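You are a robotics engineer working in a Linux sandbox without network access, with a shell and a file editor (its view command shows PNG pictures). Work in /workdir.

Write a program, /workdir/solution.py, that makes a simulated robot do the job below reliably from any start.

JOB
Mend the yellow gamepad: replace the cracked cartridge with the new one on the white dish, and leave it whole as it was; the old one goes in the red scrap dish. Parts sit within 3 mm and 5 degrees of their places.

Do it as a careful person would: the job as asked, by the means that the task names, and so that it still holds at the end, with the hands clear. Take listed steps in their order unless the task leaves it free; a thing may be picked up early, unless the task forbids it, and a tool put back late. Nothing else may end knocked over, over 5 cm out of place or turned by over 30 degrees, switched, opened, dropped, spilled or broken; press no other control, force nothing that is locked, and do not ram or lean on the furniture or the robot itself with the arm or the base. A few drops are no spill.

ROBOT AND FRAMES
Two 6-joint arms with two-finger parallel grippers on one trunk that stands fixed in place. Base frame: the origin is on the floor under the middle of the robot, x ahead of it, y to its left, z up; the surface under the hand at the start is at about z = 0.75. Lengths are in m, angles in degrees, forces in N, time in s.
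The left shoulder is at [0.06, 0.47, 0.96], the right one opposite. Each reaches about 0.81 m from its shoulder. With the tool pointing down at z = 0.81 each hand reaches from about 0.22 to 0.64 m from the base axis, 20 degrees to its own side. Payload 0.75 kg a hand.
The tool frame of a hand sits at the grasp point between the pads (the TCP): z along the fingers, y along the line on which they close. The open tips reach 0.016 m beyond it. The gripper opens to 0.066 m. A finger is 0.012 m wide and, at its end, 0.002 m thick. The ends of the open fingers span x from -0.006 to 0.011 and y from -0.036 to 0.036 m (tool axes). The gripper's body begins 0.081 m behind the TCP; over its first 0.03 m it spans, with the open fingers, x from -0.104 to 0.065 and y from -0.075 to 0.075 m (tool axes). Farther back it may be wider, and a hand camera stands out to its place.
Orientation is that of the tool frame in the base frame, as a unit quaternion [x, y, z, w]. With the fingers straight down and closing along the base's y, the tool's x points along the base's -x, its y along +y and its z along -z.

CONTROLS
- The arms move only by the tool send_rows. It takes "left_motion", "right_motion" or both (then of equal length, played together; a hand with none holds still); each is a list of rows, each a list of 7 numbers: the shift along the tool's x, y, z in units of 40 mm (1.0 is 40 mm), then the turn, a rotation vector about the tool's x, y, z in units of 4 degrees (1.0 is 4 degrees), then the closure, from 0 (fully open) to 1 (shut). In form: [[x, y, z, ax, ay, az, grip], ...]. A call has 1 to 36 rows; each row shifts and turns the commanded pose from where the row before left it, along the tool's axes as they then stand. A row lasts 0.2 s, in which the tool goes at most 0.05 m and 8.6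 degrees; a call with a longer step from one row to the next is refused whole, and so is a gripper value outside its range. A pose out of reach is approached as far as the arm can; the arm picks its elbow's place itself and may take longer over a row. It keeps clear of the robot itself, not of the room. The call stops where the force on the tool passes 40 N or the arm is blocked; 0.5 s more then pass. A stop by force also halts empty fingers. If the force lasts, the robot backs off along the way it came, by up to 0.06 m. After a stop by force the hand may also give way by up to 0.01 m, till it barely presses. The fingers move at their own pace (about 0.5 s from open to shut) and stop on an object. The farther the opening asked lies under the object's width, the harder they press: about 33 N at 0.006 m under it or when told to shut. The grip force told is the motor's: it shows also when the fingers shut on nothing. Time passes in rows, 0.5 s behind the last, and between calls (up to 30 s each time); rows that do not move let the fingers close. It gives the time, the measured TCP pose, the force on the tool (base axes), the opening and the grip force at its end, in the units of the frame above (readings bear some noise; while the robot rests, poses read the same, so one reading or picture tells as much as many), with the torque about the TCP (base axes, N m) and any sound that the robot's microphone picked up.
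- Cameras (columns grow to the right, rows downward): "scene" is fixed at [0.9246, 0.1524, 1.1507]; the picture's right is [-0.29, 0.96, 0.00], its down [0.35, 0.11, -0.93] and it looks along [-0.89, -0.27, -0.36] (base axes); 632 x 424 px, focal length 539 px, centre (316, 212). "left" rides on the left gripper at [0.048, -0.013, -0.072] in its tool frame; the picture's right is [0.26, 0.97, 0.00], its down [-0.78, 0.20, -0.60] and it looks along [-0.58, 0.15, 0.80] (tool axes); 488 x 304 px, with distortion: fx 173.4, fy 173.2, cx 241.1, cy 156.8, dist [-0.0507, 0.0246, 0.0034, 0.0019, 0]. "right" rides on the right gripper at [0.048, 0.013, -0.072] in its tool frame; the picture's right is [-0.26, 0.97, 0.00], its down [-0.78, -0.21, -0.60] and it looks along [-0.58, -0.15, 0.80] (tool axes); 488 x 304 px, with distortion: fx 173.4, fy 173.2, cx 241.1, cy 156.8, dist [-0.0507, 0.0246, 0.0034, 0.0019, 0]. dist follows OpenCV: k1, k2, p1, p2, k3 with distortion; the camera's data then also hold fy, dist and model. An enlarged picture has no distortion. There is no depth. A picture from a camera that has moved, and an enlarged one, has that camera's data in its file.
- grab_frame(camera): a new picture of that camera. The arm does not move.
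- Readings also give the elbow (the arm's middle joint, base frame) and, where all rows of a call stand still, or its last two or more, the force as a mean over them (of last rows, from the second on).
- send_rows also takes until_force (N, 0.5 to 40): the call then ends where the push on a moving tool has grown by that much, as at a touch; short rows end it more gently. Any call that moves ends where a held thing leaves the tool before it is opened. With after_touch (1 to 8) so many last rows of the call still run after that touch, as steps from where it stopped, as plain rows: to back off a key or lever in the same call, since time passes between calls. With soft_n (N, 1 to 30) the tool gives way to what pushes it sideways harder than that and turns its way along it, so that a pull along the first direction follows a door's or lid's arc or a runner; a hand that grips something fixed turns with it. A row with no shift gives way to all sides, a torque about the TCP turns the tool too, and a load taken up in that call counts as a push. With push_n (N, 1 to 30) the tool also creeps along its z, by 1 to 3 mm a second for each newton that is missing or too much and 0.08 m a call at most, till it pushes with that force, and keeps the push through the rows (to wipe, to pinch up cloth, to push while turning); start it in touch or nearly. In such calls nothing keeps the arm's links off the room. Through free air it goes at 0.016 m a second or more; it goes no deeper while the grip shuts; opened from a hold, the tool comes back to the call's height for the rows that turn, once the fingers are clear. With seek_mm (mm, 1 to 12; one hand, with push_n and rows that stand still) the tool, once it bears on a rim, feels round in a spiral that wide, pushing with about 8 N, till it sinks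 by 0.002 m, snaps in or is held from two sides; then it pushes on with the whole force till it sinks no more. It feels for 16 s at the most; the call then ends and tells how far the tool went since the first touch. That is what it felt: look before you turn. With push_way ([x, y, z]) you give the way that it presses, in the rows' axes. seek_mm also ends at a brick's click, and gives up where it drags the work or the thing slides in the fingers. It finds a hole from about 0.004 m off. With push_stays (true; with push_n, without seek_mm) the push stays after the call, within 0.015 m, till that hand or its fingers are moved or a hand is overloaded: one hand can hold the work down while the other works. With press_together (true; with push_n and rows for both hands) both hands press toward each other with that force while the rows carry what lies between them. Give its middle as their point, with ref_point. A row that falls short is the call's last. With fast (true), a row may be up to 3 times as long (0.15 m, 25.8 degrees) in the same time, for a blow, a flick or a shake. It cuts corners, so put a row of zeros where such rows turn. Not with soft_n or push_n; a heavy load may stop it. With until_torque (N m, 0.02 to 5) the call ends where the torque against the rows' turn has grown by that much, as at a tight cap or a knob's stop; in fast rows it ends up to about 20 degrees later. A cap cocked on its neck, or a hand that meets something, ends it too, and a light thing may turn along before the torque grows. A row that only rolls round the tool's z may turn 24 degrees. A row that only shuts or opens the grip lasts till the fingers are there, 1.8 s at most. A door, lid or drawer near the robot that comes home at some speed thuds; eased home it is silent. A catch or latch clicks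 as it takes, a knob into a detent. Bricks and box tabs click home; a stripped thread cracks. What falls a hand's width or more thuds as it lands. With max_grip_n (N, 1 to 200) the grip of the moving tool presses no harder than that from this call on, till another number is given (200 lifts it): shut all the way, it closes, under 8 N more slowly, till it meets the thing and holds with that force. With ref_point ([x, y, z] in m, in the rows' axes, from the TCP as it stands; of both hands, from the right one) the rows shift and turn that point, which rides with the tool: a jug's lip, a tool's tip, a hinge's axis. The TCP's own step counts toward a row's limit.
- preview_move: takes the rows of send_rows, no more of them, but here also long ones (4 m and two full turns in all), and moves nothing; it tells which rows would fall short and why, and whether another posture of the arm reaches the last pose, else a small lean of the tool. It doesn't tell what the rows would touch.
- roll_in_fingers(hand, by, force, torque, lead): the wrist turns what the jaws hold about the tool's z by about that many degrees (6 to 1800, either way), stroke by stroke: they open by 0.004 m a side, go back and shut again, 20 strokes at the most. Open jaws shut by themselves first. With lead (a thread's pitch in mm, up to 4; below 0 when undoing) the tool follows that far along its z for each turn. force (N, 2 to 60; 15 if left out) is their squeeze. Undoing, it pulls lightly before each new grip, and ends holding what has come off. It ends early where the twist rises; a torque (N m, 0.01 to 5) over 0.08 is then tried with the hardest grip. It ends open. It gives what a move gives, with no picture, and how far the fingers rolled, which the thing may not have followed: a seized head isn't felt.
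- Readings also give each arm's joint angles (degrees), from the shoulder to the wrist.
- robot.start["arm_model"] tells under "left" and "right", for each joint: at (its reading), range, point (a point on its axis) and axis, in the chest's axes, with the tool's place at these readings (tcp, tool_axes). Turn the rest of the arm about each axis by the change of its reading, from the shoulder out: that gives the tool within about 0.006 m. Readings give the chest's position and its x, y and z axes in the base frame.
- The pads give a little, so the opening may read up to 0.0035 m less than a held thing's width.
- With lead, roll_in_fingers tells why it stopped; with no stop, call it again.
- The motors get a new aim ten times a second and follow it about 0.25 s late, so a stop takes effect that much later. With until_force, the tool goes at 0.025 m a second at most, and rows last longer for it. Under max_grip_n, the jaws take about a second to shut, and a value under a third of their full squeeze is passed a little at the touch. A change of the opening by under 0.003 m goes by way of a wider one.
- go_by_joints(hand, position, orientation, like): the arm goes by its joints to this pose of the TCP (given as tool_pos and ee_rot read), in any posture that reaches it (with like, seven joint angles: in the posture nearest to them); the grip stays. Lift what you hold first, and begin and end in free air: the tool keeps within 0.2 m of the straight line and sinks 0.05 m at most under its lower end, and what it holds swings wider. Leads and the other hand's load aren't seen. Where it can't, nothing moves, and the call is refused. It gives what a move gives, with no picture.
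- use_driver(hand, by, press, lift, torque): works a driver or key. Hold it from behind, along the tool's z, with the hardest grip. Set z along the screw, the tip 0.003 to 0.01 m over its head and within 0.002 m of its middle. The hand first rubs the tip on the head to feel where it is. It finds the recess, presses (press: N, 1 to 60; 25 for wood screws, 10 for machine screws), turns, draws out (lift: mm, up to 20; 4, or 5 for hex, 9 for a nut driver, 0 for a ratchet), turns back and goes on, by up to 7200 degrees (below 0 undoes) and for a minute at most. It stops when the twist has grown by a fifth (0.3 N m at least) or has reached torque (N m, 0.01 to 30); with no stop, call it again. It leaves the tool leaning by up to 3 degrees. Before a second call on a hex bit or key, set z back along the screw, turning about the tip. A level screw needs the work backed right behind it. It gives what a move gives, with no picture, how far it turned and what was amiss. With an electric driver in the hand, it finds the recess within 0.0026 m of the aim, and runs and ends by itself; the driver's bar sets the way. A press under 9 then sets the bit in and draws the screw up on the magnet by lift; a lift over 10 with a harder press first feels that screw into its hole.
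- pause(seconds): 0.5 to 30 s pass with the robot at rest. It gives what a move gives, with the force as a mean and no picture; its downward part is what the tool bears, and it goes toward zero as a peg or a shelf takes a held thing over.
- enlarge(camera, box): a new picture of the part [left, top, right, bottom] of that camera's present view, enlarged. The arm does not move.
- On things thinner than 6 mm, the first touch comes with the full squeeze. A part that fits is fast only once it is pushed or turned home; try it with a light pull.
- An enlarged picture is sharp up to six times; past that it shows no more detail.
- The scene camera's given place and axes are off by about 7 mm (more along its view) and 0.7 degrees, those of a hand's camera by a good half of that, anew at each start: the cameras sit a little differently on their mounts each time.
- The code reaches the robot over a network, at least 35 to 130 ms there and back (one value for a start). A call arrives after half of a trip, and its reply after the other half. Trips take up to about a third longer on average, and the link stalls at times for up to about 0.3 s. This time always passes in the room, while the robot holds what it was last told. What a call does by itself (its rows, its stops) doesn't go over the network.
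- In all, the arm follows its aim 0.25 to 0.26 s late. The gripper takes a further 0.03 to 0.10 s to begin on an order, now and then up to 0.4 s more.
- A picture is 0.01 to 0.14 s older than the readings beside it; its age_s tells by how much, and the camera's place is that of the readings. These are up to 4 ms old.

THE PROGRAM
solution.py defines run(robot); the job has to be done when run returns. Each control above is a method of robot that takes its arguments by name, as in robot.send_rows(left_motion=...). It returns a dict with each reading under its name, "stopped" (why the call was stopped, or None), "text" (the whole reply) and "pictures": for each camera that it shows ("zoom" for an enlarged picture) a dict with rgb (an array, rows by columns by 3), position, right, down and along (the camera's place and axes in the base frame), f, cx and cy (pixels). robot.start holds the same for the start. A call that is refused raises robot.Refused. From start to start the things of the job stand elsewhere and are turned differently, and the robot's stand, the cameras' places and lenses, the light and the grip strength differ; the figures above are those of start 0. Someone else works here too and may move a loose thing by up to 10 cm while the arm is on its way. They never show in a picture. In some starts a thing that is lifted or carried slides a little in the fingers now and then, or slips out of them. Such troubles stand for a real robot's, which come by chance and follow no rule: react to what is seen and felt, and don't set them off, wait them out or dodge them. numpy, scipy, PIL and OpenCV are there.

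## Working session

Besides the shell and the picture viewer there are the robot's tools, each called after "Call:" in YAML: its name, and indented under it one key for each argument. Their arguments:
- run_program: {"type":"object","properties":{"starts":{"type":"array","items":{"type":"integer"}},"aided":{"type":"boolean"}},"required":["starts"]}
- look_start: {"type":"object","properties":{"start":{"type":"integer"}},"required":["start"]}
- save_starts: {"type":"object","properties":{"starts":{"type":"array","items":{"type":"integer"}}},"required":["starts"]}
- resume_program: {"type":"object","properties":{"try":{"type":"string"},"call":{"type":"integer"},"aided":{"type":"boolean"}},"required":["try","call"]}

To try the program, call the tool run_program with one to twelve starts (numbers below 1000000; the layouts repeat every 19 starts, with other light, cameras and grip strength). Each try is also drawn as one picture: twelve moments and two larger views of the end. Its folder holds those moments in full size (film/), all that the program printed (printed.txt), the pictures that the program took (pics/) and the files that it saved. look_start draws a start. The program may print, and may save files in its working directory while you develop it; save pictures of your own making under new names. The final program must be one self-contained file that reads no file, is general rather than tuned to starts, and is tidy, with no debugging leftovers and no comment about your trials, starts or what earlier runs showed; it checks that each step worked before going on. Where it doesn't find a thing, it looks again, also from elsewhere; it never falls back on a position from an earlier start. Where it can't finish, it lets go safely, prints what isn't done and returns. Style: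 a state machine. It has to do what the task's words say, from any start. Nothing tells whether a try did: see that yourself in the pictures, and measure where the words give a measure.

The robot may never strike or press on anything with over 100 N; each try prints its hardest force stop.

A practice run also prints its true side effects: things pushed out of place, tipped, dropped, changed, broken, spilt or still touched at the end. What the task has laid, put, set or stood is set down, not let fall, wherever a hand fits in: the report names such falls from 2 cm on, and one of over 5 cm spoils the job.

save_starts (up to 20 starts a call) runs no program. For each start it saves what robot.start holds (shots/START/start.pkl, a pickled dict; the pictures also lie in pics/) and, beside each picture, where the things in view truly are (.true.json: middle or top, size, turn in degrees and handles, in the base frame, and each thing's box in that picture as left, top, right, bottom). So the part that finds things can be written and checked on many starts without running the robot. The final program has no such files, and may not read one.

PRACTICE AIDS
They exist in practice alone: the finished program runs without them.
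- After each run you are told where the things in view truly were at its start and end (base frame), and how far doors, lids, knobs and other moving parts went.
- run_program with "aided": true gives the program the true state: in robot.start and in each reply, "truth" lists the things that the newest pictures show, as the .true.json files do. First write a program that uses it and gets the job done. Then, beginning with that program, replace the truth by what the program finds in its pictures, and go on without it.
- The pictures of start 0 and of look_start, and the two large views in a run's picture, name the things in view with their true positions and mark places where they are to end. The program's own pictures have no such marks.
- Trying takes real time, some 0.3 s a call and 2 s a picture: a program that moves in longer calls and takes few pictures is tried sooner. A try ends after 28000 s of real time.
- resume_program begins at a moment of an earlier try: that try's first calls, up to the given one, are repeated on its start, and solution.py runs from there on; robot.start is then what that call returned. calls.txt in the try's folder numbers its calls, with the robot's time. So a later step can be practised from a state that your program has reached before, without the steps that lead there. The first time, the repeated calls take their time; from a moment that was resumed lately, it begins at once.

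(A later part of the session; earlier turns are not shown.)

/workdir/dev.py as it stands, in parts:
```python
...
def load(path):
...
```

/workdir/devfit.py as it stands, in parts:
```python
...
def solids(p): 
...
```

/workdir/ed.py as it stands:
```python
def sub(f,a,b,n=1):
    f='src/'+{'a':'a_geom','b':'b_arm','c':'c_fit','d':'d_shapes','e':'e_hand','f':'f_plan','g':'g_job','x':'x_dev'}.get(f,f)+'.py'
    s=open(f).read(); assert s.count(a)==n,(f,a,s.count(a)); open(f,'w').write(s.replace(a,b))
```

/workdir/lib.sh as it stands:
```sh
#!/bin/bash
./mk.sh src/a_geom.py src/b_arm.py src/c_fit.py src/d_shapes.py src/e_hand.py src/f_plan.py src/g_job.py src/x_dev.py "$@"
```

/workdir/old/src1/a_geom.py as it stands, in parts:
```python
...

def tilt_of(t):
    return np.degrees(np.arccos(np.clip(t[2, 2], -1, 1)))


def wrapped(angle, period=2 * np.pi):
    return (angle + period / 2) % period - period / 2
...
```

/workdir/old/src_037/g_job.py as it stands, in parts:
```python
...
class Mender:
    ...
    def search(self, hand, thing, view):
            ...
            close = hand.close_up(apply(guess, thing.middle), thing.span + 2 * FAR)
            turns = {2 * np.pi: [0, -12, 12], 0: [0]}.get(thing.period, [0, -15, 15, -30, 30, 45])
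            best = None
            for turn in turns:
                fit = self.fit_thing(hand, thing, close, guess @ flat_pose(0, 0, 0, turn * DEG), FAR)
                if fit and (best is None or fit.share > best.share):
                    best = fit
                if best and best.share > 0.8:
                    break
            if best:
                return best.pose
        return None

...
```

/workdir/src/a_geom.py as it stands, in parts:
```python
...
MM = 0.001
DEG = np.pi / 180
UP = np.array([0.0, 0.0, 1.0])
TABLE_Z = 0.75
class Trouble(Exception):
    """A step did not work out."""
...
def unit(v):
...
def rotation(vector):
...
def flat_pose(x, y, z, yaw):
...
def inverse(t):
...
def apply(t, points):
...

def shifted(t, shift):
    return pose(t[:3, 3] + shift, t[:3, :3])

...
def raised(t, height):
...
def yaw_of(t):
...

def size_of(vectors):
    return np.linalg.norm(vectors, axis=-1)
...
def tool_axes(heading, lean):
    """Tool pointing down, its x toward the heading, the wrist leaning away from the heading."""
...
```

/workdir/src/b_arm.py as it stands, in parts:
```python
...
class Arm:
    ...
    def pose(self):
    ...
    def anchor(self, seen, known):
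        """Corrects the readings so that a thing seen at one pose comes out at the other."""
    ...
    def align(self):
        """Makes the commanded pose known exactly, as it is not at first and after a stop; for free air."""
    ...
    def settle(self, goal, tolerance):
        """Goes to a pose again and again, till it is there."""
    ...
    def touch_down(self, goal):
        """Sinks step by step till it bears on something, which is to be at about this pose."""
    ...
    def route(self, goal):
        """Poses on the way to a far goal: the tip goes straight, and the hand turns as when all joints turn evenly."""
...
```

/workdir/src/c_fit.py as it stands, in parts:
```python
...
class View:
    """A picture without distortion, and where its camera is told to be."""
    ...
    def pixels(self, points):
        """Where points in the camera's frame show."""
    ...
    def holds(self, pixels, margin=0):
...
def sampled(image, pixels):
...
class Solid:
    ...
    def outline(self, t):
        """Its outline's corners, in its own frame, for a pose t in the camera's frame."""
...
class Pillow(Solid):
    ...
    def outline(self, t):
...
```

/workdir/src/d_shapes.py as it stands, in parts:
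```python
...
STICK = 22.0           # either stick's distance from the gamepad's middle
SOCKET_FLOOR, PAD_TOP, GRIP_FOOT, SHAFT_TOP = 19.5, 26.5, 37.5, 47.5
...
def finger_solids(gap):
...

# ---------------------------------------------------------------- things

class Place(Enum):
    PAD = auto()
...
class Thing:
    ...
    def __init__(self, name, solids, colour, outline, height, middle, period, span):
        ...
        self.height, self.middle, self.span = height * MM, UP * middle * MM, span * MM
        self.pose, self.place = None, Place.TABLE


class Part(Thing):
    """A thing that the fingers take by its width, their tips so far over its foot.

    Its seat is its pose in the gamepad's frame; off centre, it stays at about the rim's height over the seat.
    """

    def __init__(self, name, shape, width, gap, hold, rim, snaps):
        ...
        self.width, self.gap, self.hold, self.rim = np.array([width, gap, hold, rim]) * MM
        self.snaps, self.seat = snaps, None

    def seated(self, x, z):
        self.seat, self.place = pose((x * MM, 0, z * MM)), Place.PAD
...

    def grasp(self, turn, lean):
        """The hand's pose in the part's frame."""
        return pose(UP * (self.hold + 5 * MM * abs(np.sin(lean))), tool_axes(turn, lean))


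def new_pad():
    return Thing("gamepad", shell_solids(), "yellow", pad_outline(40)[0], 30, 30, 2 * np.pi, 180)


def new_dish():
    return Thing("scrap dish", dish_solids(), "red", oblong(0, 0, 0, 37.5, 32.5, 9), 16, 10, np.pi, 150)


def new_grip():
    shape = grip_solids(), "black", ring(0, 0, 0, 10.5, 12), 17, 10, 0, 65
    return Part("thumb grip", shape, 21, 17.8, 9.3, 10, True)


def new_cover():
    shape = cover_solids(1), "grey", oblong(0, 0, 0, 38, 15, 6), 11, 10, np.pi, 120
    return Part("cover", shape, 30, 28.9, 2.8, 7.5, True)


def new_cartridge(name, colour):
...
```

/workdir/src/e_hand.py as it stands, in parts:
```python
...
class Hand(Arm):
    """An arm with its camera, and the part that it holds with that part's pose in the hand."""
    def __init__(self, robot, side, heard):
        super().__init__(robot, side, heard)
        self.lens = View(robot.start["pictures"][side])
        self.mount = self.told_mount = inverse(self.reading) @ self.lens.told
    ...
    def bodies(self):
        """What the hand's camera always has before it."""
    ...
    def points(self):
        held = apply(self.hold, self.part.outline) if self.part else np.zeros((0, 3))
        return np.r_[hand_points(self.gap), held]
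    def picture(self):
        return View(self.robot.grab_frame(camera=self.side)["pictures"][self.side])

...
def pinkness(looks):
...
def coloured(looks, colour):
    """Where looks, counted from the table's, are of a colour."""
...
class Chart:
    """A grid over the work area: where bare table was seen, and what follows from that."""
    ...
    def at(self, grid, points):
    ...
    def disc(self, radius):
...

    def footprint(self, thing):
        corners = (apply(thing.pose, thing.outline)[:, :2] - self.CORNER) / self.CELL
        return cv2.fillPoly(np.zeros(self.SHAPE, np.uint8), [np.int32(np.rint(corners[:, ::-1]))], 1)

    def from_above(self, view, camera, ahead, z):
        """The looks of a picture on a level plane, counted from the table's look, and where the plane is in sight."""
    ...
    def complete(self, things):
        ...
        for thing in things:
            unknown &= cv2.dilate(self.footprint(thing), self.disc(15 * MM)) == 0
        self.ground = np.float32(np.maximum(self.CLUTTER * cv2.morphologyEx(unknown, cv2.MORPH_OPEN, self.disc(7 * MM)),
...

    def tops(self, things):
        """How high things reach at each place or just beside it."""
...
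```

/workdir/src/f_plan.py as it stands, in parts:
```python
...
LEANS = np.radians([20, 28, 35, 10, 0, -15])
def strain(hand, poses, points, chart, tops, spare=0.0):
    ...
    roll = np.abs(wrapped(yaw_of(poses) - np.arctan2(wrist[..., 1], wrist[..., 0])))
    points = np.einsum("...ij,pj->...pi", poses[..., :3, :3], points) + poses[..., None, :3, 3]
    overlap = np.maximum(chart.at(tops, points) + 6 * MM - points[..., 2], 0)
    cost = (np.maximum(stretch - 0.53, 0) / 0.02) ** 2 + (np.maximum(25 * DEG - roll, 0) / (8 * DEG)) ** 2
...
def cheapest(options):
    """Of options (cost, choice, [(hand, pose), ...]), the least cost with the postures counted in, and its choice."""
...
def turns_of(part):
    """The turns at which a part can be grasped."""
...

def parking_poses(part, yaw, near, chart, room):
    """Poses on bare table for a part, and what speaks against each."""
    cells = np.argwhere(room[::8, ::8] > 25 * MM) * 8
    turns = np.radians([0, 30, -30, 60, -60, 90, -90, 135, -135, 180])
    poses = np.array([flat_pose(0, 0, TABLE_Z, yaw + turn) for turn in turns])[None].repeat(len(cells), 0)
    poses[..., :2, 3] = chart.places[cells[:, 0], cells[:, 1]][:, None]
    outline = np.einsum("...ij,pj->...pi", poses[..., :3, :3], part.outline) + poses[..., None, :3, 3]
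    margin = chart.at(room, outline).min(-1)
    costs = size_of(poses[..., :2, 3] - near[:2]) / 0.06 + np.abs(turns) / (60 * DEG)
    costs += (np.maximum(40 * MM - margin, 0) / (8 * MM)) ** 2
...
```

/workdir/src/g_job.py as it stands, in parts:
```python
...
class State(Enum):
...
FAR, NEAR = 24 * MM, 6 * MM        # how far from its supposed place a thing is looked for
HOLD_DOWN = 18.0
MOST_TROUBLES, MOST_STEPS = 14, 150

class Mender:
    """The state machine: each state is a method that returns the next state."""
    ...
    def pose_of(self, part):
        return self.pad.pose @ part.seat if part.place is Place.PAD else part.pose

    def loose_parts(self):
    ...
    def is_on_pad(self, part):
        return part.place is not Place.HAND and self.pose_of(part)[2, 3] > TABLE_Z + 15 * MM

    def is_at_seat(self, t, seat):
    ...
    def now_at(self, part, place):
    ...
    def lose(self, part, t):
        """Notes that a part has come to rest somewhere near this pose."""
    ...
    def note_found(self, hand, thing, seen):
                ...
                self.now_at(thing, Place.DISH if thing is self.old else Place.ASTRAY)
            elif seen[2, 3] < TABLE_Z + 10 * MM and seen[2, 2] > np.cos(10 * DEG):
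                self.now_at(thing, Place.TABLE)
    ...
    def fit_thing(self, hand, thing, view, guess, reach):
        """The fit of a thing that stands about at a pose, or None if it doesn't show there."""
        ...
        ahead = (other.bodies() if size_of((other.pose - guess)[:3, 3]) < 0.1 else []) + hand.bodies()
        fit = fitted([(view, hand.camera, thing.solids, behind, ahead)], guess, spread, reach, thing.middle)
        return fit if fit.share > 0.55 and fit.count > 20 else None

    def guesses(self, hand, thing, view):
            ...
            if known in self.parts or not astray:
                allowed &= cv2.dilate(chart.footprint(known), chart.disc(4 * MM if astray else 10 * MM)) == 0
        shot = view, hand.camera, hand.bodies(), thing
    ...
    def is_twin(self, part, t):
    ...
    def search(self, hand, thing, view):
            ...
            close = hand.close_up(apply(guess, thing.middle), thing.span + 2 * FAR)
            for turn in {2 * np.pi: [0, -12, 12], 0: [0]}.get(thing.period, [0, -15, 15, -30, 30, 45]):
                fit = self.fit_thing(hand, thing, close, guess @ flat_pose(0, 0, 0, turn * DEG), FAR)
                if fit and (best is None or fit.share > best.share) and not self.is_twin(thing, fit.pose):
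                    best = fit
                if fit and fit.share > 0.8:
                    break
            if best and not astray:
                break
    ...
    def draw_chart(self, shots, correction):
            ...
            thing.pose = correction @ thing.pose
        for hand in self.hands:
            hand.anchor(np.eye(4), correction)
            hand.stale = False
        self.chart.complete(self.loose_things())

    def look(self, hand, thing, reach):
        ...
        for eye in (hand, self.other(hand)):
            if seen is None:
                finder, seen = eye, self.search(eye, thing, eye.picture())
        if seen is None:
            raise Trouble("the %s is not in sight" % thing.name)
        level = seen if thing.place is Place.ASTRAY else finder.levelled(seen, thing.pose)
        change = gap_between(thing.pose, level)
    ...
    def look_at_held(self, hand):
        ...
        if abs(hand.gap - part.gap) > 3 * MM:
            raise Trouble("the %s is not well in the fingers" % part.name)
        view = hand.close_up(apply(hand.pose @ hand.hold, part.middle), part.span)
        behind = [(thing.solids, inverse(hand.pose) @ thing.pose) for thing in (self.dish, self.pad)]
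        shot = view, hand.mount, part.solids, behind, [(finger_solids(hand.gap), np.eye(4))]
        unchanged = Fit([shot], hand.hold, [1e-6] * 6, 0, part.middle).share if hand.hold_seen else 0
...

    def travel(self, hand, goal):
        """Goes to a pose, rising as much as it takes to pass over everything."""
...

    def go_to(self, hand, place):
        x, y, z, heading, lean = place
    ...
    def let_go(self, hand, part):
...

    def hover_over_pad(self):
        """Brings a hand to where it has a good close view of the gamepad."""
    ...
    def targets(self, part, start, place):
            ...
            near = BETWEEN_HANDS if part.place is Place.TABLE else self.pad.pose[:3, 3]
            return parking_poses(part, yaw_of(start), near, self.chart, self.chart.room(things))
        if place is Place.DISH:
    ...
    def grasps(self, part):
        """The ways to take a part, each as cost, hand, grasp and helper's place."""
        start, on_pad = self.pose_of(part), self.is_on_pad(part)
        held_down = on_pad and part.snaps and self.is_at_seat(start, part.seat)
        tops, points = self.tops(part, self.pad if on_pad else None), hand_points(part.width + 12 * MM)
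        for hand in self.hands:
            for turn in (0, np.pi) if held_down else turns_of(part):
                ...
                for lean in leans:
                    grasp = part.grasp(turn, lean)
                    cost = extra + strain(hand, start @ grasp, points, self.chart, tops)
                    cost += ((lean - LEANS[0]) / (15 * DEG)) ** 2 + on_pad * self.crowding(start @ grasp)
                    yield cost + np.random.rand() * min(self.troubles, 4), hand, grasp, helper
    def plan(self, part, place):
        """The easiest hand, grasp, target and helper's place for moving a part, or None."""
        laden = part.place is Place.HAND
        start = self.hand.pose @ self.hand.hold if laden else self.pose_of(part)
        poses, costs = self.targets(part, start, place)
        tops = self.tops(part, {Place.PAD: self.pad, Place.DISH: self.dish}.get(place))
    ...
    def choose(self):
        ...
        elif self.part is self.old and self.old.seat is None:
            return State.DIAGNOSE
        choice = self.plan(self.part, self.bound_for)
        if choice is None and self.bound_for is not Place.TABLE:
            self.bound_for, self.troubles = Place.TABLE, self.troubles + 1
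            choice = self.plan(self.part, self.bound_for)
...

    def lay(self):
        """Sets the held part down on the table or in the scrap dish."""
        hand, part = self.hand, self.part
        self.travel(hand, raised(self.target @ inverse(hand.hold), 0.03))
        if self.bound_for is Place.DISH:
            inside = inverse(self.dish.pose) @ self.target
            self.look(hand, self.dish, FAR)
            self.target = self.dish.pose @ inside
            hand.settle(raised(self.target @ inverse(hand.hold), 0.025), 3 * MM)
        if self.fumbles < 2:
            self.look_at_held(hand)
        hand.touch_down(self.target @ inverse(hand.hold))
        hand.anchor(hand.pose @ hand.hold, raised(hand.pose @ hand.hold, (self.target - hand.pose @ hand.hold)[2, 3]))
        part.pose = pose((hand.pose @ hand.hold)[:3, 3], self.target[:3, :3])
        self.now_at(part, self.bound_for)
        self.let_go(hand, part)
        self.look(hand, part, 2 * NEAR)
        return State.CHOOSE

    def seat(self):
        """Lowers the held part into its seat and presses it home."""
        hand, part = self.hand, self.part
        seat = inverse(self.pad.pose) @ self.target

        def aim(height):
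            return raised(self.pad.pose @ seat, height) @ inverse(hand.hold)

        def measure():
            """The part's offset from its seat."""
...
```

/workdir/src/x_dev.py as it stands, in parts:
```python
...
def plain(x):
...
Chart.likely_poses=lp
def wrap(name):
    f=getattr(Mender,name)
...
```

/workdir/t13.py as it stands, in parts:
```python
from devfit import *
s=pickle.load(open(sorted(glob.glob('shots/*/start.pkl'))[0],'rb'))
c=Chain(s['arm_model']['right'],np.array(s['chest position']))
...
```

View /workdir/tmp/a.png

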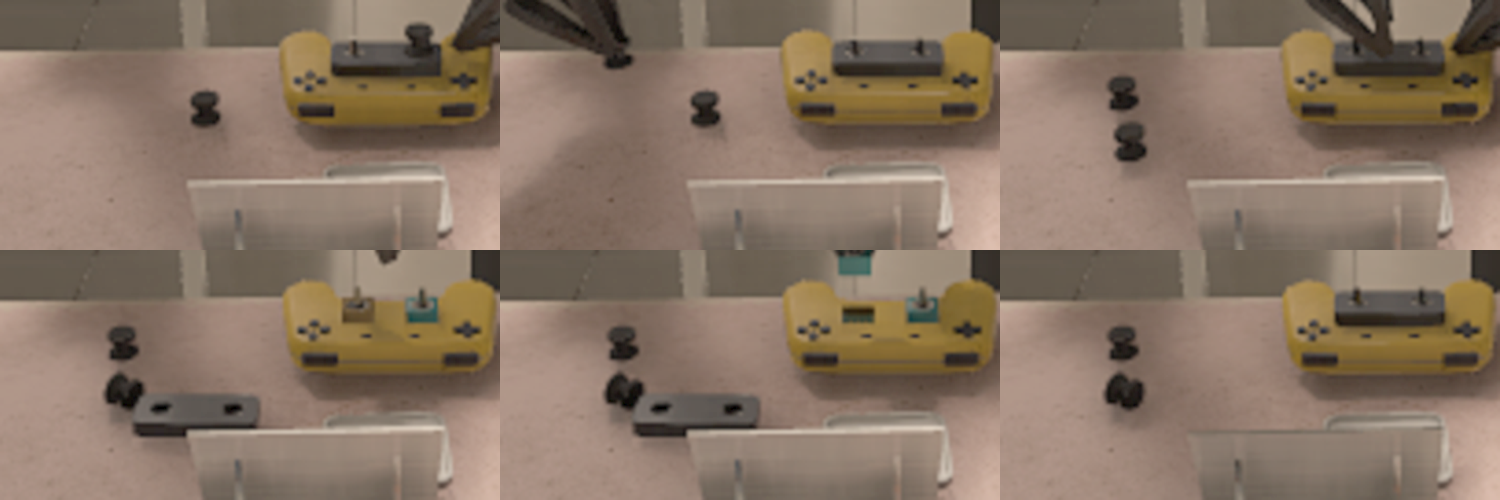

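```bash
cd /workdir; cat > t16.py <<'E'
from devfit import *
s=pickle.load(open(sorted(glob.glob('shots/*/start.pkl'))[0],'rb'))
class R: start=s
for side in ('left','right'):
  h=Hand(R,side,[])
  view=View(s['pictures'][side]); ch=Chart()
  for part in (new_grip(),new_cover()):
    part.pose=flat_pose(0.4,0,TABLE_Z,0)
    zone=cv2.dilate(ch.footprint(part),ch.disc(15*MM))>0
    for lean in (35,20,0,-15):
        out=[]
        for off in ((0,0),(-30,60),(-30,-60),(-20,75),(-20,-75),(-50,50),(-50,-50),(-60,0),(0,70),(0,-70)):
            g=part.grasp(0,lean*DEG); t=shifted(raised(part.pose@g,0.04),np.r_[off,0]*MM)
            ahead=[(part.solids,t@inverse(g)),(finger_solids(part.gap),t)]
            hidden=np.zeros(view.size[::-1],np.uint8); cam=t@h.mount
            for so,u in ahead:
                for x in so: cv2.fillPoly(hidden,[np.int32(view.pixels(apply(inverse(cam)@u,x.outline(inverse(cam)@u))))],1)
            px=view.pixels(apply(inverse(cam),np.dstack([ch.places,np.full(ch.SHAPE,TABLE_Z+0.008)])))
            seen=view.holds(px,2)&(sampled(cv2.dilate(hidden,np.ones((7,7))),px)==0)
            out.append('%s %.2f'%(off,seen[zone].mean()))
        print(side,part.name[:5],lean,' '.join(out).replace(', ',','))
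E
python t16.py
```

```text
left thumb 35 (0,0) 0.22 (-30,60) 1.00 (-30,-60) 0.95 (-20,75) 0.95 (-20,-75) 0.77 (-50,50) 1.00 (-50,-50) 1.00 (-60,0) 1.00 (0,70) 0.50 (0,-70) 0.29
left thumb 20 (0,0) 0.35 (-30,60) 1.00 (-30,-60) 1.00 (-20,75) 1.00 (-20,-75) 0.99 (-50,50) 1.00 (-50,-50) 0.91 (-60,0) 0.97 (0,70) 0.77 (0,-70) 0.59
left thumb 0 (0,0) 0.62 (-30,60) 1.00 (-30,-60) 0.84 (-20,75) 1.00 (-20,-75) 0.95 (-50,50) 0.99 (-50,-50) 0.45 (-60,0) 0.53 (0,70) 1.00 (0,-70) 0.92
left thumb -15 (0,0) 0.79 (-30,60) 1.00 (-30,-60) 0.62 (-20,75) 1.00 (-20,-75) 0.75 (-50,50) 0.82 (-50,-50) 0.21 (-60,0) 0.29 (0,70) 1.00 (0,-70) 1.00
left cover 35 (0,0) 0.08 (-30,60) 0.74 (-30,-60) 0.73 (-20,75) 0.70 (-20,-75) 0.63 (-50,50) 0.82 (-50,-50) 0.81 (-60,0) 0.52 (0,70) 0.49 (0,-70) 0.44
left cover 20 (0,0) 0.10 (-30,60) 0.83 (-30,-60) 0.66 (-20,75) 0.80 (-20,-75) 0.61 (-50,50) 0.83 (-50,-50) 0.66 (-60,0) 0.37 (0,70) 0.58 (0,-70) 0.53
left cover 0 (0,0) 0.23 (-30,60) 0.89 (-30,-60) 0.60 (-20,75) 0.92 (-20,-75) 0.57 (-50,50) 0.68 (-50,-50) 0.48 (-60,0) 0.28 (0,70) 0.71 (0,-70) 0.57
left cover -15 (0,0) 0.31 (-30,60) 0.84 (-30,-60) 0.56 (-20,75) 0.98 (-20,-75) 0.59 (-50,50) 0.60 (-50,-50) 0.39 (-60,0) 0.27 (0,70) 0.85 (0,-70) 0.62
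right thumb 35 (0,0) 0.21 (-30,60) 0.97 (-30,-60) 0.99 (-20,75) 0.81 (-20,-75) 0.95 (-50,50) 1.00 (-50,-50) 1.00 (-60,0) 1.00 (0,70) 0.33 (0,-70) 0.50
right thumb 20 (0,0) 0.34 (-30,60) 1.00 (-30,-60) 1.00 (-20,75) 0.99 (-20,-75) 1.00 (-50,50) 0.92 (-50,-50) 1.00 (-60,0) 0.98 (0,70) 0.59 (0,-70) 0.77
right thumb 0 (0,0) 0.62 (-30,60) 0.85 (-30,-60) 1.00 (-20,75) 0.95 (-20,-75) 1.00 (-50,50) 0.46 (-50,-50) 0.99 (-60,0) 0.54 (0,70) 0.92 (0,-70) 1.00
right thumb -15 (0,0) 0.80 (-30,60) 0.62 (-30,-60) 1.00 (-20,75) 0.76 (-20,-75) 1.00 (-50,50) 0.22 (-50,-50) 0.83 (-60,0) 0.29 (0,70) 1.00 (0,-70) 1.00
right cover 35 (0,0) 0.08 (-30,60) 0.73 (-30,-60) 0.73 (-20,75) 0.64 (-20,-75) 0.70 (-50,50) 0.82 (-50,-50) 0.81 (-60,0) 0.51 (0,70) 0.44 (0,-70) 0.48
right cover 20 (0,0) 0.10 (-30,60) 0.67 (-30,-60) 0.83 (-20,75) 0.62 (-20,-75) 0.79 (-50,50) 0.66 (-50,-50) 0.83 (-60,0) 0.37 (0,70) 0.54 (0,-70) 0.58
right cover 0 (0,0) 0.23 (-30,60) 0.61 (-30,-60) 0.87 (-20,75) 0.57 (-20,-75) 0.91 (-50,50) 0.48 (-50,-50) 0.67 (-60,0) 0.29 (0,70) 0.58 (0,-70) 0.71
right cover -15 (0,0) 0.32 (-30,60) 0.56 (-30,-60) 0.84 (-20,75) 0.61 (-20,-75) 0.98 (-50,50) 0.39 (-50,-50) 0.60 (-60,0) 0.27 (0,70) 0.65 (0,-70) 0.84
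```

```bash
cd /workdir; cat > t17.py <<'E'
from ed import sub
sub('a','''def shifted(t, shift):''','''def apply_all(poses, points):
    """The points as each of many poses places them."""
    return np.einsum("...ij,pj->...pi", poses[..., :3, :3], points) + poses[..., None, :3, 3]


def shifted(t, shift):''')
sub('a','''def size_of(vectors):''','''def tilt_of(t):
    return np.arccos(np.clip(t[2, 2], -1, 1))


def size_of(vectors):''')
sub('f','''    points = np.einsum("...ij,pj->...pi", poses[..., :3, :3], points) + poses[..., None, :3, 3]
''','''    points = apply_all(poses, points)
''')
sub('f','''def parking_poses(part, yaw, near, chart, room):
    """Poses on bare table for a part, and what speaks against each."""''','''def parking_poses(part, stance, near, chart, room):
    """Poses on bare table for a part in this stance, and what speaks against each."""''')
sub('f','''[flat_pose(0, 0, TABLE_Z, yaw + turn) for turn in turns]''','''[flat_pose(0, 0, TABLE_Z, turn) @ stance for turn in turns]''')
sub('f','''    outline = np.einsum("...ij,pj->...pi", poses[..., :3, :3], part.outline) + poses[..., None, :3, 3]
    margin = chart.at(room, outline).min(-1)
''','''    margin = chart.at(room, apply_all(poses, part.outline)).min(-1)
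''')
sub('d','''        return pose(UP * (self.hold + 5 * MM * abs(np.sin(lean))), tool_axes(turn, lean))
''','''        return pose(UP * (self.hold + 5 * MM * abs(np.sin(lean))), tool_axes(turn, lean))

    def righting_grasp(self, t, turn, lean):
        """The same for the part lying tipped over at pose t: the hand closes along the axis of its tilt."""
        heading = np.arctan2(-t[1, 2], -t[0, 2]) + turn
        return inverse(t) @ pose(apply(t, UP * 12 * MM) - UP * 4 * MM, tool_axes(heading, lean * np.cos(turn)))

    def stance(self, t):
        """How to set it down from pose t: upright, or if it is tipped, raised so far that it then falls upright."""
        if not is_tipped(t):
            return flat_pose(0, 0, 0, yaw_of(t))
        raising = rotation(unit(np.cross(t[:3, 2], UP)) * min(tilt_of(t), RIGHTING))
        stance = pose(matrix=raising @ t[:3, :3])
        return raised(stance, -apply(stance, self.corners)[:, 2].min())

    def on_its_side(self, t):
        """The poses that it may have if it has tipped over where an upright pose is supposed."""
        headings = np.arange(0, 360, 45) * DEG if self.period < np.pi else []
        turns = [rotation(UP * heading) @ rotation([0, np.pi / 2, 0]) for heading in headings]
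        return [t @ pose(self.middle, turn) @ pose(-self.middle) for turn in turns]
''')
sub('d','''        self.snaps, self.seat = snaps, None
''','''        self.snaps, self.seat = snaps, None
        self.corners = np.r_[self.outline, self.outline + UP * (self.hold + 7 * MM)]
''')
sub('d','''class Place(Enum):''','''RIGHTING = 65 * DEG    # how far a hand can turn a part up that lies on the table


def is_tipped(t):
    return tilt_of(t) > 35 * DEG


class Place(Enum):''')
sub('d','''# ---------------------------------------------------------------- things

''','''# ---------------------------------------------------------------- things

''')
sub('e','''apply(self.hold, self.part.outline)''','''apply(self.hold, self.part.corners)''')
sub('e','''    def tops(self, things):''','''    def newcomers(self, view, camera, ahead, zone):
        """Charts what a picture shows standing on a zone of bare table; whether there is anything."""
        looks, seen = self.from_above(view, camera, ahead, TABLE_Z + 8 * MM)
        solid = seen & np.any([coloured(looks, colour) for colour in ("black", "grey", "teal", "brown", "red")], 0)
        patches, _ = ndimage.label(cv2.morphologyEx(np.uint8(solid & self.bare), cv2.MORPH_OPEN, self.disc(5 * MM)))
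        found = (patches > 0) & np.isin(patches, patches[zone > 0])
        self.bare &= ~found
        self.ground[found] = self.CLUTTER
        return found.any()

    def tops(self, things):''')
sub('e','''    def footprint(self, thing):
        corners = (apply(thing.pose, thing.outline)[:, :2] - self.CORNER) / self.CELL
        return cv2.fillPoly(np.zeros(self.SHAPE, np.uint8), [np.int32(np.rint(corners[:, ::-1]))], 1)
''','''    def patch(self, outline, margin):
        corners = np.int32(np.rint((outline[:, :2] - self.CORNER) / self.CELL))
        return cv2.dilate(cv2.fillPoly(np.zeros(self.SHAPE, np.uint8), [corners[:, ::-1].copy()], 1), self.disc(margin))

    def footprint(self, thing, margin=0.0):
        return self.patch(apply(thing.pose, thing.outline), margin + 12 * MM * is_tipped(thing.pose))
''')
sub('e','''cv2.dilate(self.footprint(thing), self.disc(15 * MM)) == 0''','''self.footprint(thing, 15 * MM) == 0''')
sub('g','''cv2.dilate(chart.footprint(known), chart.disc(4 * MM if astray else 10 * MM)) == 0''','''chart.footprint(known, 4 * MM if astray else 10 * MM) == 0''')
sub('g','''seen[2, 2] > np.cos(10 * DEG):''','''tilt_of(seen) < 10 * DEG:''')
sub('g','''        fit = fitted([(view, hand.camera, thing.solids, behind, ahead)], guess, spread, reach, thing.middle)
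''','''        solids = thing.solids if (inverse(guess) @ hand.camera)[2, 3] > thing.middle[2] else thing.solids[::-1]
        fit = fitted([(view, hand.camera, solids, behind, ahead)], guess, spread, reach, thing.middle)
''')
sub('g','''            for turn in {2 * np.pi: [0, -12, 12], 0: [0]}.get(thing.period, [0, -15, 15, -30, 30, 45]):
                fit = self.fit_thing(hand, thing, close, guess @ flat_pose(0, 0, 0, turn * DEG), FAR)
                if fit and (best is None or fit.share > best.share) and not self.is_twin(thing, fit.pose):
                    best = fit
                if fit and fit.share > 0.8:
                    break
''','''            turns = {2 * np.pi: [0, -12, 12], 0: [0]}.get(thing.period, [0, -15, 15, -30, 30, 45])
            starts = [guess @ flat_pose(0, 0, 0, turn * DEG) for turn in turns]
            for start in starts + (thing.on_its_side(guess) if astray else []):
                fit = self.fit_thing(hand, thing, close, start, FAR)
                if fit and (best is None or fit.share > best.share) and not self.is_twin(thing, fit.pose):
                    best = fit
                if fit and fit.share > (0.92 if astray else 0.8):
                    break
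''')
sub('g','''        if seen is None:
            raise Trouble("the %s is not in sight" % thing.name)
''','''        if seen is None:
            if thing in self.loose_parts():
                self.lose(thing, thing.pose)
            raise Trouble("the %s is not in sight" % thing.name)
''')
sub('g','''            raise Trouble("the %s is not well in the fingers" % part.name)
''','''            raise Trouble("the %s is not well in the fingers" % part.name)
        if is_tipped(hand.pose @ hand.hold):
            return
''')
s=open('src/g_job.py').read()
def between(a,b,new):
    global s
    i=s.index(a); j=s.index(b,i); s=s[:i]+new+s[j:]
between("    def travel(self","    def go_to(",'''    def rise_for(self, hand, poses):
        """How much higher than at these poses a hand has to be to clear all things, and parts wherever they are."""
        points = apply_all(poses, hand.points())
        tops = np.maximum(self.chart.at(self.tops(), points), TABLE_Z + self.new.height)
        return np.maximum((tops - points[..., 2]).max(-1) + (12 if hand.part else 20) * MM, 0)

    def travel(self, hand, goal):
        """Goes to a pose, rising as much as it takes to pass over everything."""
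        if not hand.aligned:
            hand.align()
        poses = hand.route(goal)
        apart = np.abs(np.subtract.outer(*[np.arange(len(poses))] * 2))
        poses[:, 2, 3] += np.maximum(self.rise_for(hand, poses) - 8 * MM * np.maximum(apart - 2, 0), 0).max(1)
        hand.follow([*poses, goal], 0.12 if hand.part else 0.22)

''')
between("    def lay(self","    def seat(",'''    def lay(self):
        """Sets the held part down on the table or in the scrap dish."""
        hand, part = self.hand, self.part
        tipped, sure = is_tipped(hand.pose @ hand.hold), self.fumbles < 2
        if sure and self.bound_for is Place.TABLE and self.is_taken(hand):
            self.fumbles += 1
            return State.CHOOSE
        self.travel(hand, raised(self.target @ inverse(hand.hold), HOVER))
        if self.bound_for is Place.DISH:
            inside = inverse(self.dish.pose) @ self.target
            self.look(hand, self.dish, FAR)
            self.target = self.dish.pose @ inside
            hand.settle(raised(self.target @ inverse(hand.hold), 0.025), 3 * MM)
        if sure and not tipped:
            self.look_at_held(hand)
        hand.touch_down(self.target @ inverse(hand.hold))
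        landed = hand.pose @ hand.hold
        hand.anchor(landed, raised(landed, (self.target - landed)[2, 3]))
        part.pose = flat_pose(*(hand.pose @ hand.hold)[:3, 3], yaw_of(self.target))
        self.now_at(part, self.bound_for)
        self.let_go(hand, part)
        if tipped:
            self.lose(part, part.pose)
            return State.SURVEY
        self.look(hand, part, 2 * NEAR)
        return State.CHOOSE

''')
between("    def hover_over_pad(","    def hover_over_pad(",'''    def is_taken(self, hand):
        """Looks from beside the held part's place on the table whether something has been put there meanwhile."""
        hover = raised(self.target @ inverse(hand.hold), HOVER)
        ways = apply(flat_pose(0, 0, 0, yaw_of(hover)), np.array([(-35, 55, 0), (-35, -55, 0), (0, 0, 0)]) * MM)
        spots = [raised(spot, self.rise_for(hand, spot)) for spot in (shifted(hover, way) for way in ways)]
        costs = (0, 2, 20) if hand.side == "left" else (2, 0, 20)
        _, spot = cheapest([(cost, spot, [(hand, spot)]) for cost, spot in zip(costs, spots)])
        self.travel(hand, hover if spot is None else spot)
        zone = self.chart.patch(apply(self.target, hand.part.outline), 10 * MM)
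        return self.chart.newcomers(hand.picture(), hand.camera, hand.bodies(), zone)

''')
open('src/g_job.py','w').write(s)
sub('g','''HOLD_DOWN = 18.0
''','''HOVER = 40 * MM
HOLD_DOWN = 18.0
''')
sub('g','''parking_poses(part, yaw_of(start), near,''','''parking_poses(part, part.stance(start), near,''')
sub('g','''        for hand in self.hands:
            for turn in (0, np.pi) if held_down else turns_of(part):
                extra, helper, leans = 0, None, LEANS
''','''        for hand in self.hands:
            for turn in (0, np.pi) if held_down or tipped else turns_of(part):
                extra, helper, leans = 0, None, LEANS[:4] if tipped else LEANS
''')
sub('g','''                    grasp = part.grasp(turn, lean)
''','''                    grasp = part.righting_grasp(start, turn, lean) if tipped else part.grasp(turn, lean)
''')
sub('g','''((lean - LEANS[0]) / (15 * DEG)) ** 2''','''((lean - LEANS[int(tipped)]) / (15 * DEG)) ** 2''')
sub('g','''        start, on_pad = self.pose_of(part), self.is_on_pad(part)
        held_down = on_pad and part.snaps and self.is_at_seat(start, part.seat)
''','''        start, on_pad = self.pose_of(part), self.is_on_pad(part)
        tipped = is_tipped(start)
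        held_down = on_pad and part.snaps and not tipped and self.is_at_seat(start, part.seat)
''')
sub('g','''        return self.pad.pose @ part.seat if part.place is Place.PAD else part.pose
''','''        if part.place is Place.HAND:
            return self.hand.pose @ self.hand.hold
        return self.pad.pose @ part.seat if part.place is Place.PAD else part.pose
''')
sub('g','''        return part.place is not Place.HAND and self.pose_of(part)[2, 3] > TABLE_Z + 15 * MM
''','''        return apply(self.pose_of(part), part.middle)[2] > TABLE_Z + PAD_TOP * MM
''')
sub('g','''        laden = part.place is Place.HAND
        start = self.hand.pose @ self.hand.hold if laden else self.pose_of(part)
''','''        start, laden = self.pose_of(part), part.place is Place.HAND
''')
sub('g','''            return State.DIAGNOSE
        choice =''','''            return State.DIAGNOSE
        if is_tipped(self.pose_of(self.part)):
            self.bound_for = Place.TABLE
        choice =''')
sub('x','''def wrap(name):''','''_nc=Chart.newcomers
def nc(self,view,camera,ahead,zone):
    looks,seen=self.from_above(view,camera,ahead,TABLE_Z+8*MM); z=(zone>0)&seen
    WIDES.append(dict(view=pack(view),camera=camera,ahead=plain(ahead),t=CLOCK[0],zone=zone,bare=self.bare.copy()))
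    r=_nc(self,view,camera,ahead,zone)
    log('  ZONE',r,'seen %.2f'%seen[zone>0].mean(),'light',(np.percentile(looks[z][:,0],[0,10,50])*100) if z.any() else '','pink',(np.percentile(pinkness(looks[z]),[0,10,50])*1000) if z.any() else ''); return r
Chart.newcomers=nc
def wrap(name):''')
E
python t17.py && ./lib.sh && grep -n "def look_at_held" -A8 src/g_job.py
```

```text
1773 solution.py
241:    def look_at_held(self, hand):
242-        """Measures how a part lies in the fingers; the last measure stands unless the part has clearly slid."""
243-        part = hand.part
244-        if abs(hand.gap - part.gap) > 3 * MM:
245-            raise Trouble("the %s is not well in the fingers" % part.name)
246-        if is_tipped(hand.pose @ hand.hold):
247-            return
248-        view = hand.close_up(apply(hand.pose @ hand.hold, part.middle), part.span)
249-        behind = [(thing.solids, inverse(hand.pose) @ thing.pose) for thing in (self.dish, self.pad)]
```

```bash
cd /workdir; cat > t18.py <<'E'
from ed import sub
sub('d','''RIGHTING = 65 * DEG    # how far a hand can turn a part up that lies on the table


def is_tipped(t):
    return tilt_of(t) > 35 * DEG


''','')
sub('d','''        self.pose, self.place = None, Place.TABLE

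''','''        self.pose, self.place = None, Place.TABLE

    @property
    def tipped(self):
        """Whether it lies on its side, or did so when it was taken."""
        return self.pose is not None and tilt_of(self.pose) > 35 * DEG

''')
s=open('src/d_shapes.py').read()
i=s.index('    def grasp(self'); j=s.index('    def on_its_side')
s=s[:i]+'''    def grasp(self, turn, lean):
        """The hand's pose in the part's frame; a tipped part is taken along the axis of its tilt."""
        if not self.tipped:
            return pose(UP * (self.hold + 5 * MM * abs(np.sin(lean))), tool_axes(turn, lean))
        axes = tool_axes(np.arctan2(-self.pose[1, 2], -self.pose[0, 2]) + turn, lean * np.cos(turn))
        return inverse(self.pose) @ pose(apply(self.pose, UP * 12 * MM) - UP * 4 * MM, axes)

    def stance(self, yaw):
        """How to set it down: upright, or if it is tipped, raised so far that it then falls upright."""
        if not self.tipped:
            return flat_pose(0, 0, 0, yaw)
        raising = rotation(unit(np.cross(self.pose[:3, 2], UP)) * min(tilt_of(self.pose), 65 * DEG))
        stance = pose(matrix=raising @ self.pose[:3, :3])
        return raised(stance, -apply(stance, self.corners)[:, 2].min())

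'''+s[j:]
open('src/d_shapes.py','w').write(s)
sub('e','is_tipped(thing.pose)','thing.tipped')
sub('g','''        if is_tipped(hand.pose @ hand.hold):
            return
''','''        if part.tipped:
            return
''')
sub('g','''tipped, sure = is_tipped(hand.pose @ hand.hold), self.fumbles < 2''','''tipped, sure = part.tipped, self.fumbles < 2''')
sub('g','''        if sure and not tipped:
''','''        if sure:
''')
sub('g','part.stance(start)','part.stance(yaw_of(start))')
sub('g','''        tipped = is_tipped(start)
''','')
sub('g','''and not tipped and self.is_at_seat''','''and not part.tipped and self.is_at_seat''')
sub('g','''if held_down or tipped else''','''if held_down or part.tipped else''')
sub('g','''LEANS[:4] if tipped else''','''LEANS[:4] if part.tipped else''')
sub('g','''part.righting_grasp(start, turn, lean) if tipped else part.grasp(turn, lean)''','''part.grasp(turn, lean)''')
sub('g','''LEANS[int(tipped)]''','''LEANS[int(part.tipped)]''')
sub('g','''        if is_tipped(self.pose_of(self.part)):''','''        if self.part.tipped:''')
E
python t18.py; grep -n is_tipped src/*.py
cat > src/y_res.py <<'E'

# dev only: resume with both grips on the table
_init=Mender.__init__
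def init(self,robot):
    _init(self,robot)
    self.old.place=Place.DISH; self.new.seat=self.old.seated(STICK,SOCKET_FLOOR).seat; self.old.place=Place.DISH; self.new.place=Place.PAD
    for g,xy,pl in zip(self.grips,((0.35,-0.31),(0.332,-0.364)),(Place.ASTRAY,Place.TABLE)):
        g.pose=flat_pose(*xy,TABLE_Z,-91*DEG); g.place=pl
Mender.__init__=init
E
./lib.sh src/y_res.py; awk '$2>355 && $2<361' runs/040_start136/calls.txt | tail -3
```

```text
1777 solution.py
271 356.8 s send_rows
272 357.5 s send_rows
273 359.5 s send_rows
```

Call:
resume_program:
  try: "040_start136"
  call: 273

```text
start 136: the program crashed; ended at 360 s after 0 calls; force stops 0; side effects: none; picture: runs/041_start136/film.png
truly, at the start (base frame, m): yellow gamepad middle [0.328, -0.185, 0.765], turned -92.0 degrees; cartridge middle [0.44, -0.024, 0.764], turned -166.0 degrees; stick cover middle [0.333, -0.185, 0.781], turned -92.0 degrees; thumb grip middle [0.334, -0.163, 0.796], turned -92.0 degrees; thumb grip middle [0.333, -0.207, 0.796], turned -92.0 degrees; red scrap dish top [0.323, -0.026, 0.754], turned -81.0 degrees; red scrap dish middle [0.323, -0.026, 0.758], turned -81.0 degrees; iron's power key middle [0.578, -0.334, 0.772], slid to -0.0 (shut 0.0, open 0.002); service card middle [0.519, -0.225, 0.79], turned -90.0 degrees; cordless soldering iron middle [0.578, -0.333, 0.762], turned -90.0 degrees; white dish middle [0.448, -0.188, 0.754], turned -90.0 degrees; soldering tray middle [0.615, -0.34, 0.757], turned -90.0 degrees; green circuit board middle [0.642, -0.39, 0.756], turned -90.0 degrees; kitchen scale tare button middle [0.574, -0.135, 0.769], slid to -0.0 (shut 0.0, open 0.002); blue circuit board middle [0.735, -0.36, 0.753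], turned -90.0 degrees; kitchen scale middle [0.66, -0.08, 0.759], turned -90.0 degrees
truly, at the end (base frame, m): yellow gamepad middle [0.325, -0.181, 0.765], turned -92.0 degrees; cartridge middle [0.332, -0.159, 0.783], turned -92.0 degrees; cartridge middle [0.33, -0.203, 0.783], turned 179.0 degrees; stick cover middle [0.331, -0.181, 0.781], turned -91.0 degrees; thumb grip middle [0.332, -0.364, 0.758], turned -92.0 degrees; thumb grip middle [0.391, -0.35, 0.76], turned -33.0 degrees; cracked cartridge middle [0.323, -0.025, 0.768], turned -96.0 degrees; red scrap dish top [0.323, -0.026, 0.754], turned -81.0 degrees; white dish middle [0.448, -0.188, 0.754], turned -90.0 degrees; service card middle [0.519, -0.225, 0.79], turned -90.0 degrees; iron's power key middle [0.578, -0.334, 0.772], slid to -0.0 (shut 0.0, open 0.002); cordless soldering iron middle [0.578, -0.333, 0.762], turned -90.0 degrees; soldering tray middle [0.615, -0.34, 0.757], turned -90.0 degrees; kitchen scale tare button middle [0.574, -0.135, 0.769], slid to -0.0 (shut 0.0, open 0.002); red scrap dish middle [0.323, -0.026, 0.758], turned -81.0 degrees; green circuit board middle [0.642, -0.39, 0.756], turned -90.0 degrees
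truly, parts that move: iron's power key slides from 0 (shut) to 2 (open) mm: -0 at the start, -0 to -0 on the way, -0 at the end; kitchen scale tare button slides from 0 (shut) to 2 (open) mm: -0 at the start, -0 to -0 on the way, -0 at the end
t 359.5 cpu 1 fits 0
Traceback (most recent call last):
  File "solution.py", line 1764, in run
    try: Mender(robot).run()
         ~~~~~~^^^^^^^
  File "solution.py", line 1773, in init
    _init(self,robot)
    ~~~~~^^^^^^^^^^^^
  File "solution.py", line 1059, in __init__
    self.hands = [Hand(robot, side, self.heard) for side in ("left", "right")]
                  ~~~~^^^^^^^^^^^^^^^^^^^^^^^^^
  File "solution.py", line 794, in __init__
    self.lens = View(robot.start["pictures"][side])
                     ~~~~~~~~~~~~~~~~~~~~~~~^^^^^^
KeyError: 'left'
```

```bash
cd /workdir; cat src/y_res.py | head -5; python - <<'E'
s=open('src/y_res.py').read()
if 'grab_frame' not in s:
    s=s.replace("def init(self,robot):\n","def init(self,robot):\n    robot.start['pictures']={k:robot.grab_frame(camera=k)['pictures'][k] for k in ('left','right')}\n    if 'arm_model' not in robot.start: print('no arm model')\n")
open('src/y_res.py','w').write(s)
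E
./lib.sh src/y_res.py
```

```text
# dev only: resume with both grips on the table
_init=Mender.__init__
def init(self,robot):
    _init(self,robot)
1779 solution.py
```

Call:
resume_program:
  try: "040_start136"
  call: 273

```text
start 136: the program ran to its end; ended at 806 s after 407 calls; force stops 0; side effects: none; picture: runs/042_start136/film.png
truly, at the start (base frame, m): yellow gamepad middle [0.328, -0.185, 0.765], turned -92.0 degrees; cartridge middle [0.44, -0.024, 0.764], turned -166.0 degrees; stick cover middle [0.333, -0.185, 0.781], turned -92.0 degrees; thumb grip middle [0.334, -0.163, 0.796], turned -92.0 degrees; thumb grip middle [0.333, -0.207, 0.796], turned -92.0 degrees; red scrap dish top [0.323, -0.026, 0.754], turned -81.0 degrees; red scrap dish middle [0.323, -0.026, 0.758], turned -81.0 degrees; iron's power key middle [0.578, -0.334, 0.772], slid to -0.0 (shut 0.0, open 0.002); service card middle [0.519, -0.225, 0.79], turned -90.0 degrees; cordless soldering iron middle [0.578, -0.333, 0.762], turned -90.0 degrees; white dish middle [0.448, -0.188, 0.754], turned -90.0 degrees; soldering tray middle [0.615, -0.34, 0.757], turned -90.0 degrees; green circuit board middle [0.642, -0.39, 0.756], turned -90.0 degrees; kitchen scale tare button middle [0.574, -0.135, 0.769], slid to -0.0 (shut 0.0, open 0.002); blue circuit board middle [0.735, -0.36, 0.753], turned -90.0 degrees; kitchen scale middle [0.66, -0.08, 0.759], turned -90.0 degrees
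truly, at the end (base frame, m): yellow gamepad middle [0.325, -0.181, 0.765], turned -92.0 degrees; cartridge middle [0.332, -0.159, 0.783], turned -92.0 degrees; cartridge middle [0.33, -0.203, 0.783], turned 179.0 degrees; stick cover middle [0.331, -0.181, 0.781], turned -91.0 degrees; thumb grip middle [0.332, -0.364, 0.758], turned -92.0 degrees; thumb grip middle [0.391, -0.35, 0.76], turned -33.0 degrees; cracked cartridge middle [0.323, -0.025, 0.768], turned -96.0 degrees; red scrap dish top [0.323, -0.026, 0.754], turned -81.0 degrees; service card middle [0.519, -0.225, 0.79], turned -90.0 degrees; white dish middle [0.448, -0.188, 0.754], turned -90.0 degrees; soldering tray middle [0.615, -0.34, 0.757], turned -90.0 degrees; kitchen scale tare button middle [0.574, -0.135, 0.769], slid to -0.0 (shut 0.0, open 0.002); green circuit board middle [0.642, -0.39, 0.756], turned -90.0 degrees; red scrap dish middle [0.323, -0.026, 0.758], turned -81.0 degrees
truly, parts that move: iron's power key slides from 0 (shut) to 2 (open) mm: -0 at the start, -0 to -0 on the way, -0 at the end; kitchen scale tare button slides from 0 (shut) to 2 (open) mm: -0 at the start, -0 to -0 on the way, -0 at the end
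Trouble in SURVEY: the thumb grip is nowhere to be seen
Trouble in SURVEY: the thumb grip is nowhere to be seen
Trouble in SURVEY: the thumb grip is nowhere to be seen
Trouble in SURVEY: the thumb grip is nowhere to be seen
Not done: thumb grip to the pad; thumb grip to the pad.
t 805.8 cpu 200 fits 2142
```

```bash
cd /workdir && ls && wc -l src/*.py && cat lib.sh mk.sh st.sh lg.sh
```

```text
__pycache__
base0.py
dev.py
devfit.py
ed.py
kin.py
lg.sh
lib.sh
mk.sh
old
pics
pulls.py
runs
shots
slides.py
solution.py
src
st.sh
start0
t1.py
t10.py
t11.py
t12.py
t13.py
t14.py
t15.py
t16.py
t17.py
t18.py
t2.py
t3.py
t4.py
t5.py
t6.py
t7.py
t8.py
t9.py
tile.py
tmp
vc.py
vf.py
vrel.py
vw.py
vz.py
  131 src/a_geom.py
  229 src/b_arm.py
  235 src/c_fit.py
  189 src/d_shapes.py
  186 src/e_hand.py
   55 src/f_plan.py
  667 src/g_job.py
   76 src/x_dev.py
   26 src/y_drop.py
   11 src/y_res.py
 1805 total
#!/bin/bash
./mk.sh src/a_geom.py src/b_arm.py src/c_fit.py src/d_shapes.py src/e_hand.py src/f_plan.py src/g_job.py src/x_dev.py "$@"
#!/bin/bash
# usage: mk.sh part1 part2 ... -> solution.py
cat "$@" > solution.py
python -m py_compile solution.py && wc -l solution.py
#!/bin/bash
for r in "$@"; do echo "== $r"; grep -E '^ *[0-9.]+ (DROP|FOUND|CHOOSE|SURVEY|RECOVER|INSPECT|DIAGNOSE|  !!)' runs/$r/log.txt | sed -e 's/  */ /g' -e 's/thumb //' -e 's/cpu.*//' -e 's/CHOOSE //' -e 's/\[ /[/' | awk '{k=$2 $3 $4; if (k!=p || $2=="!!") print; p=k}' | head -${N:-30}; done
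#!/bin/bash
# lg.sh RUN_start from to [all]
awk -v a=$2 -v b=$3 '$1>=a && $1<=b' runs/$1/log.txt | sed -e 's/  */ /g' -e 's/\[ /[/g' -e 's/\/fit_thing//' -e 's/share //' -e 's/array//g' | cut -c1-170 | if [ -z "$4" ]; then grep -v ' go d'; else cat; fi
```

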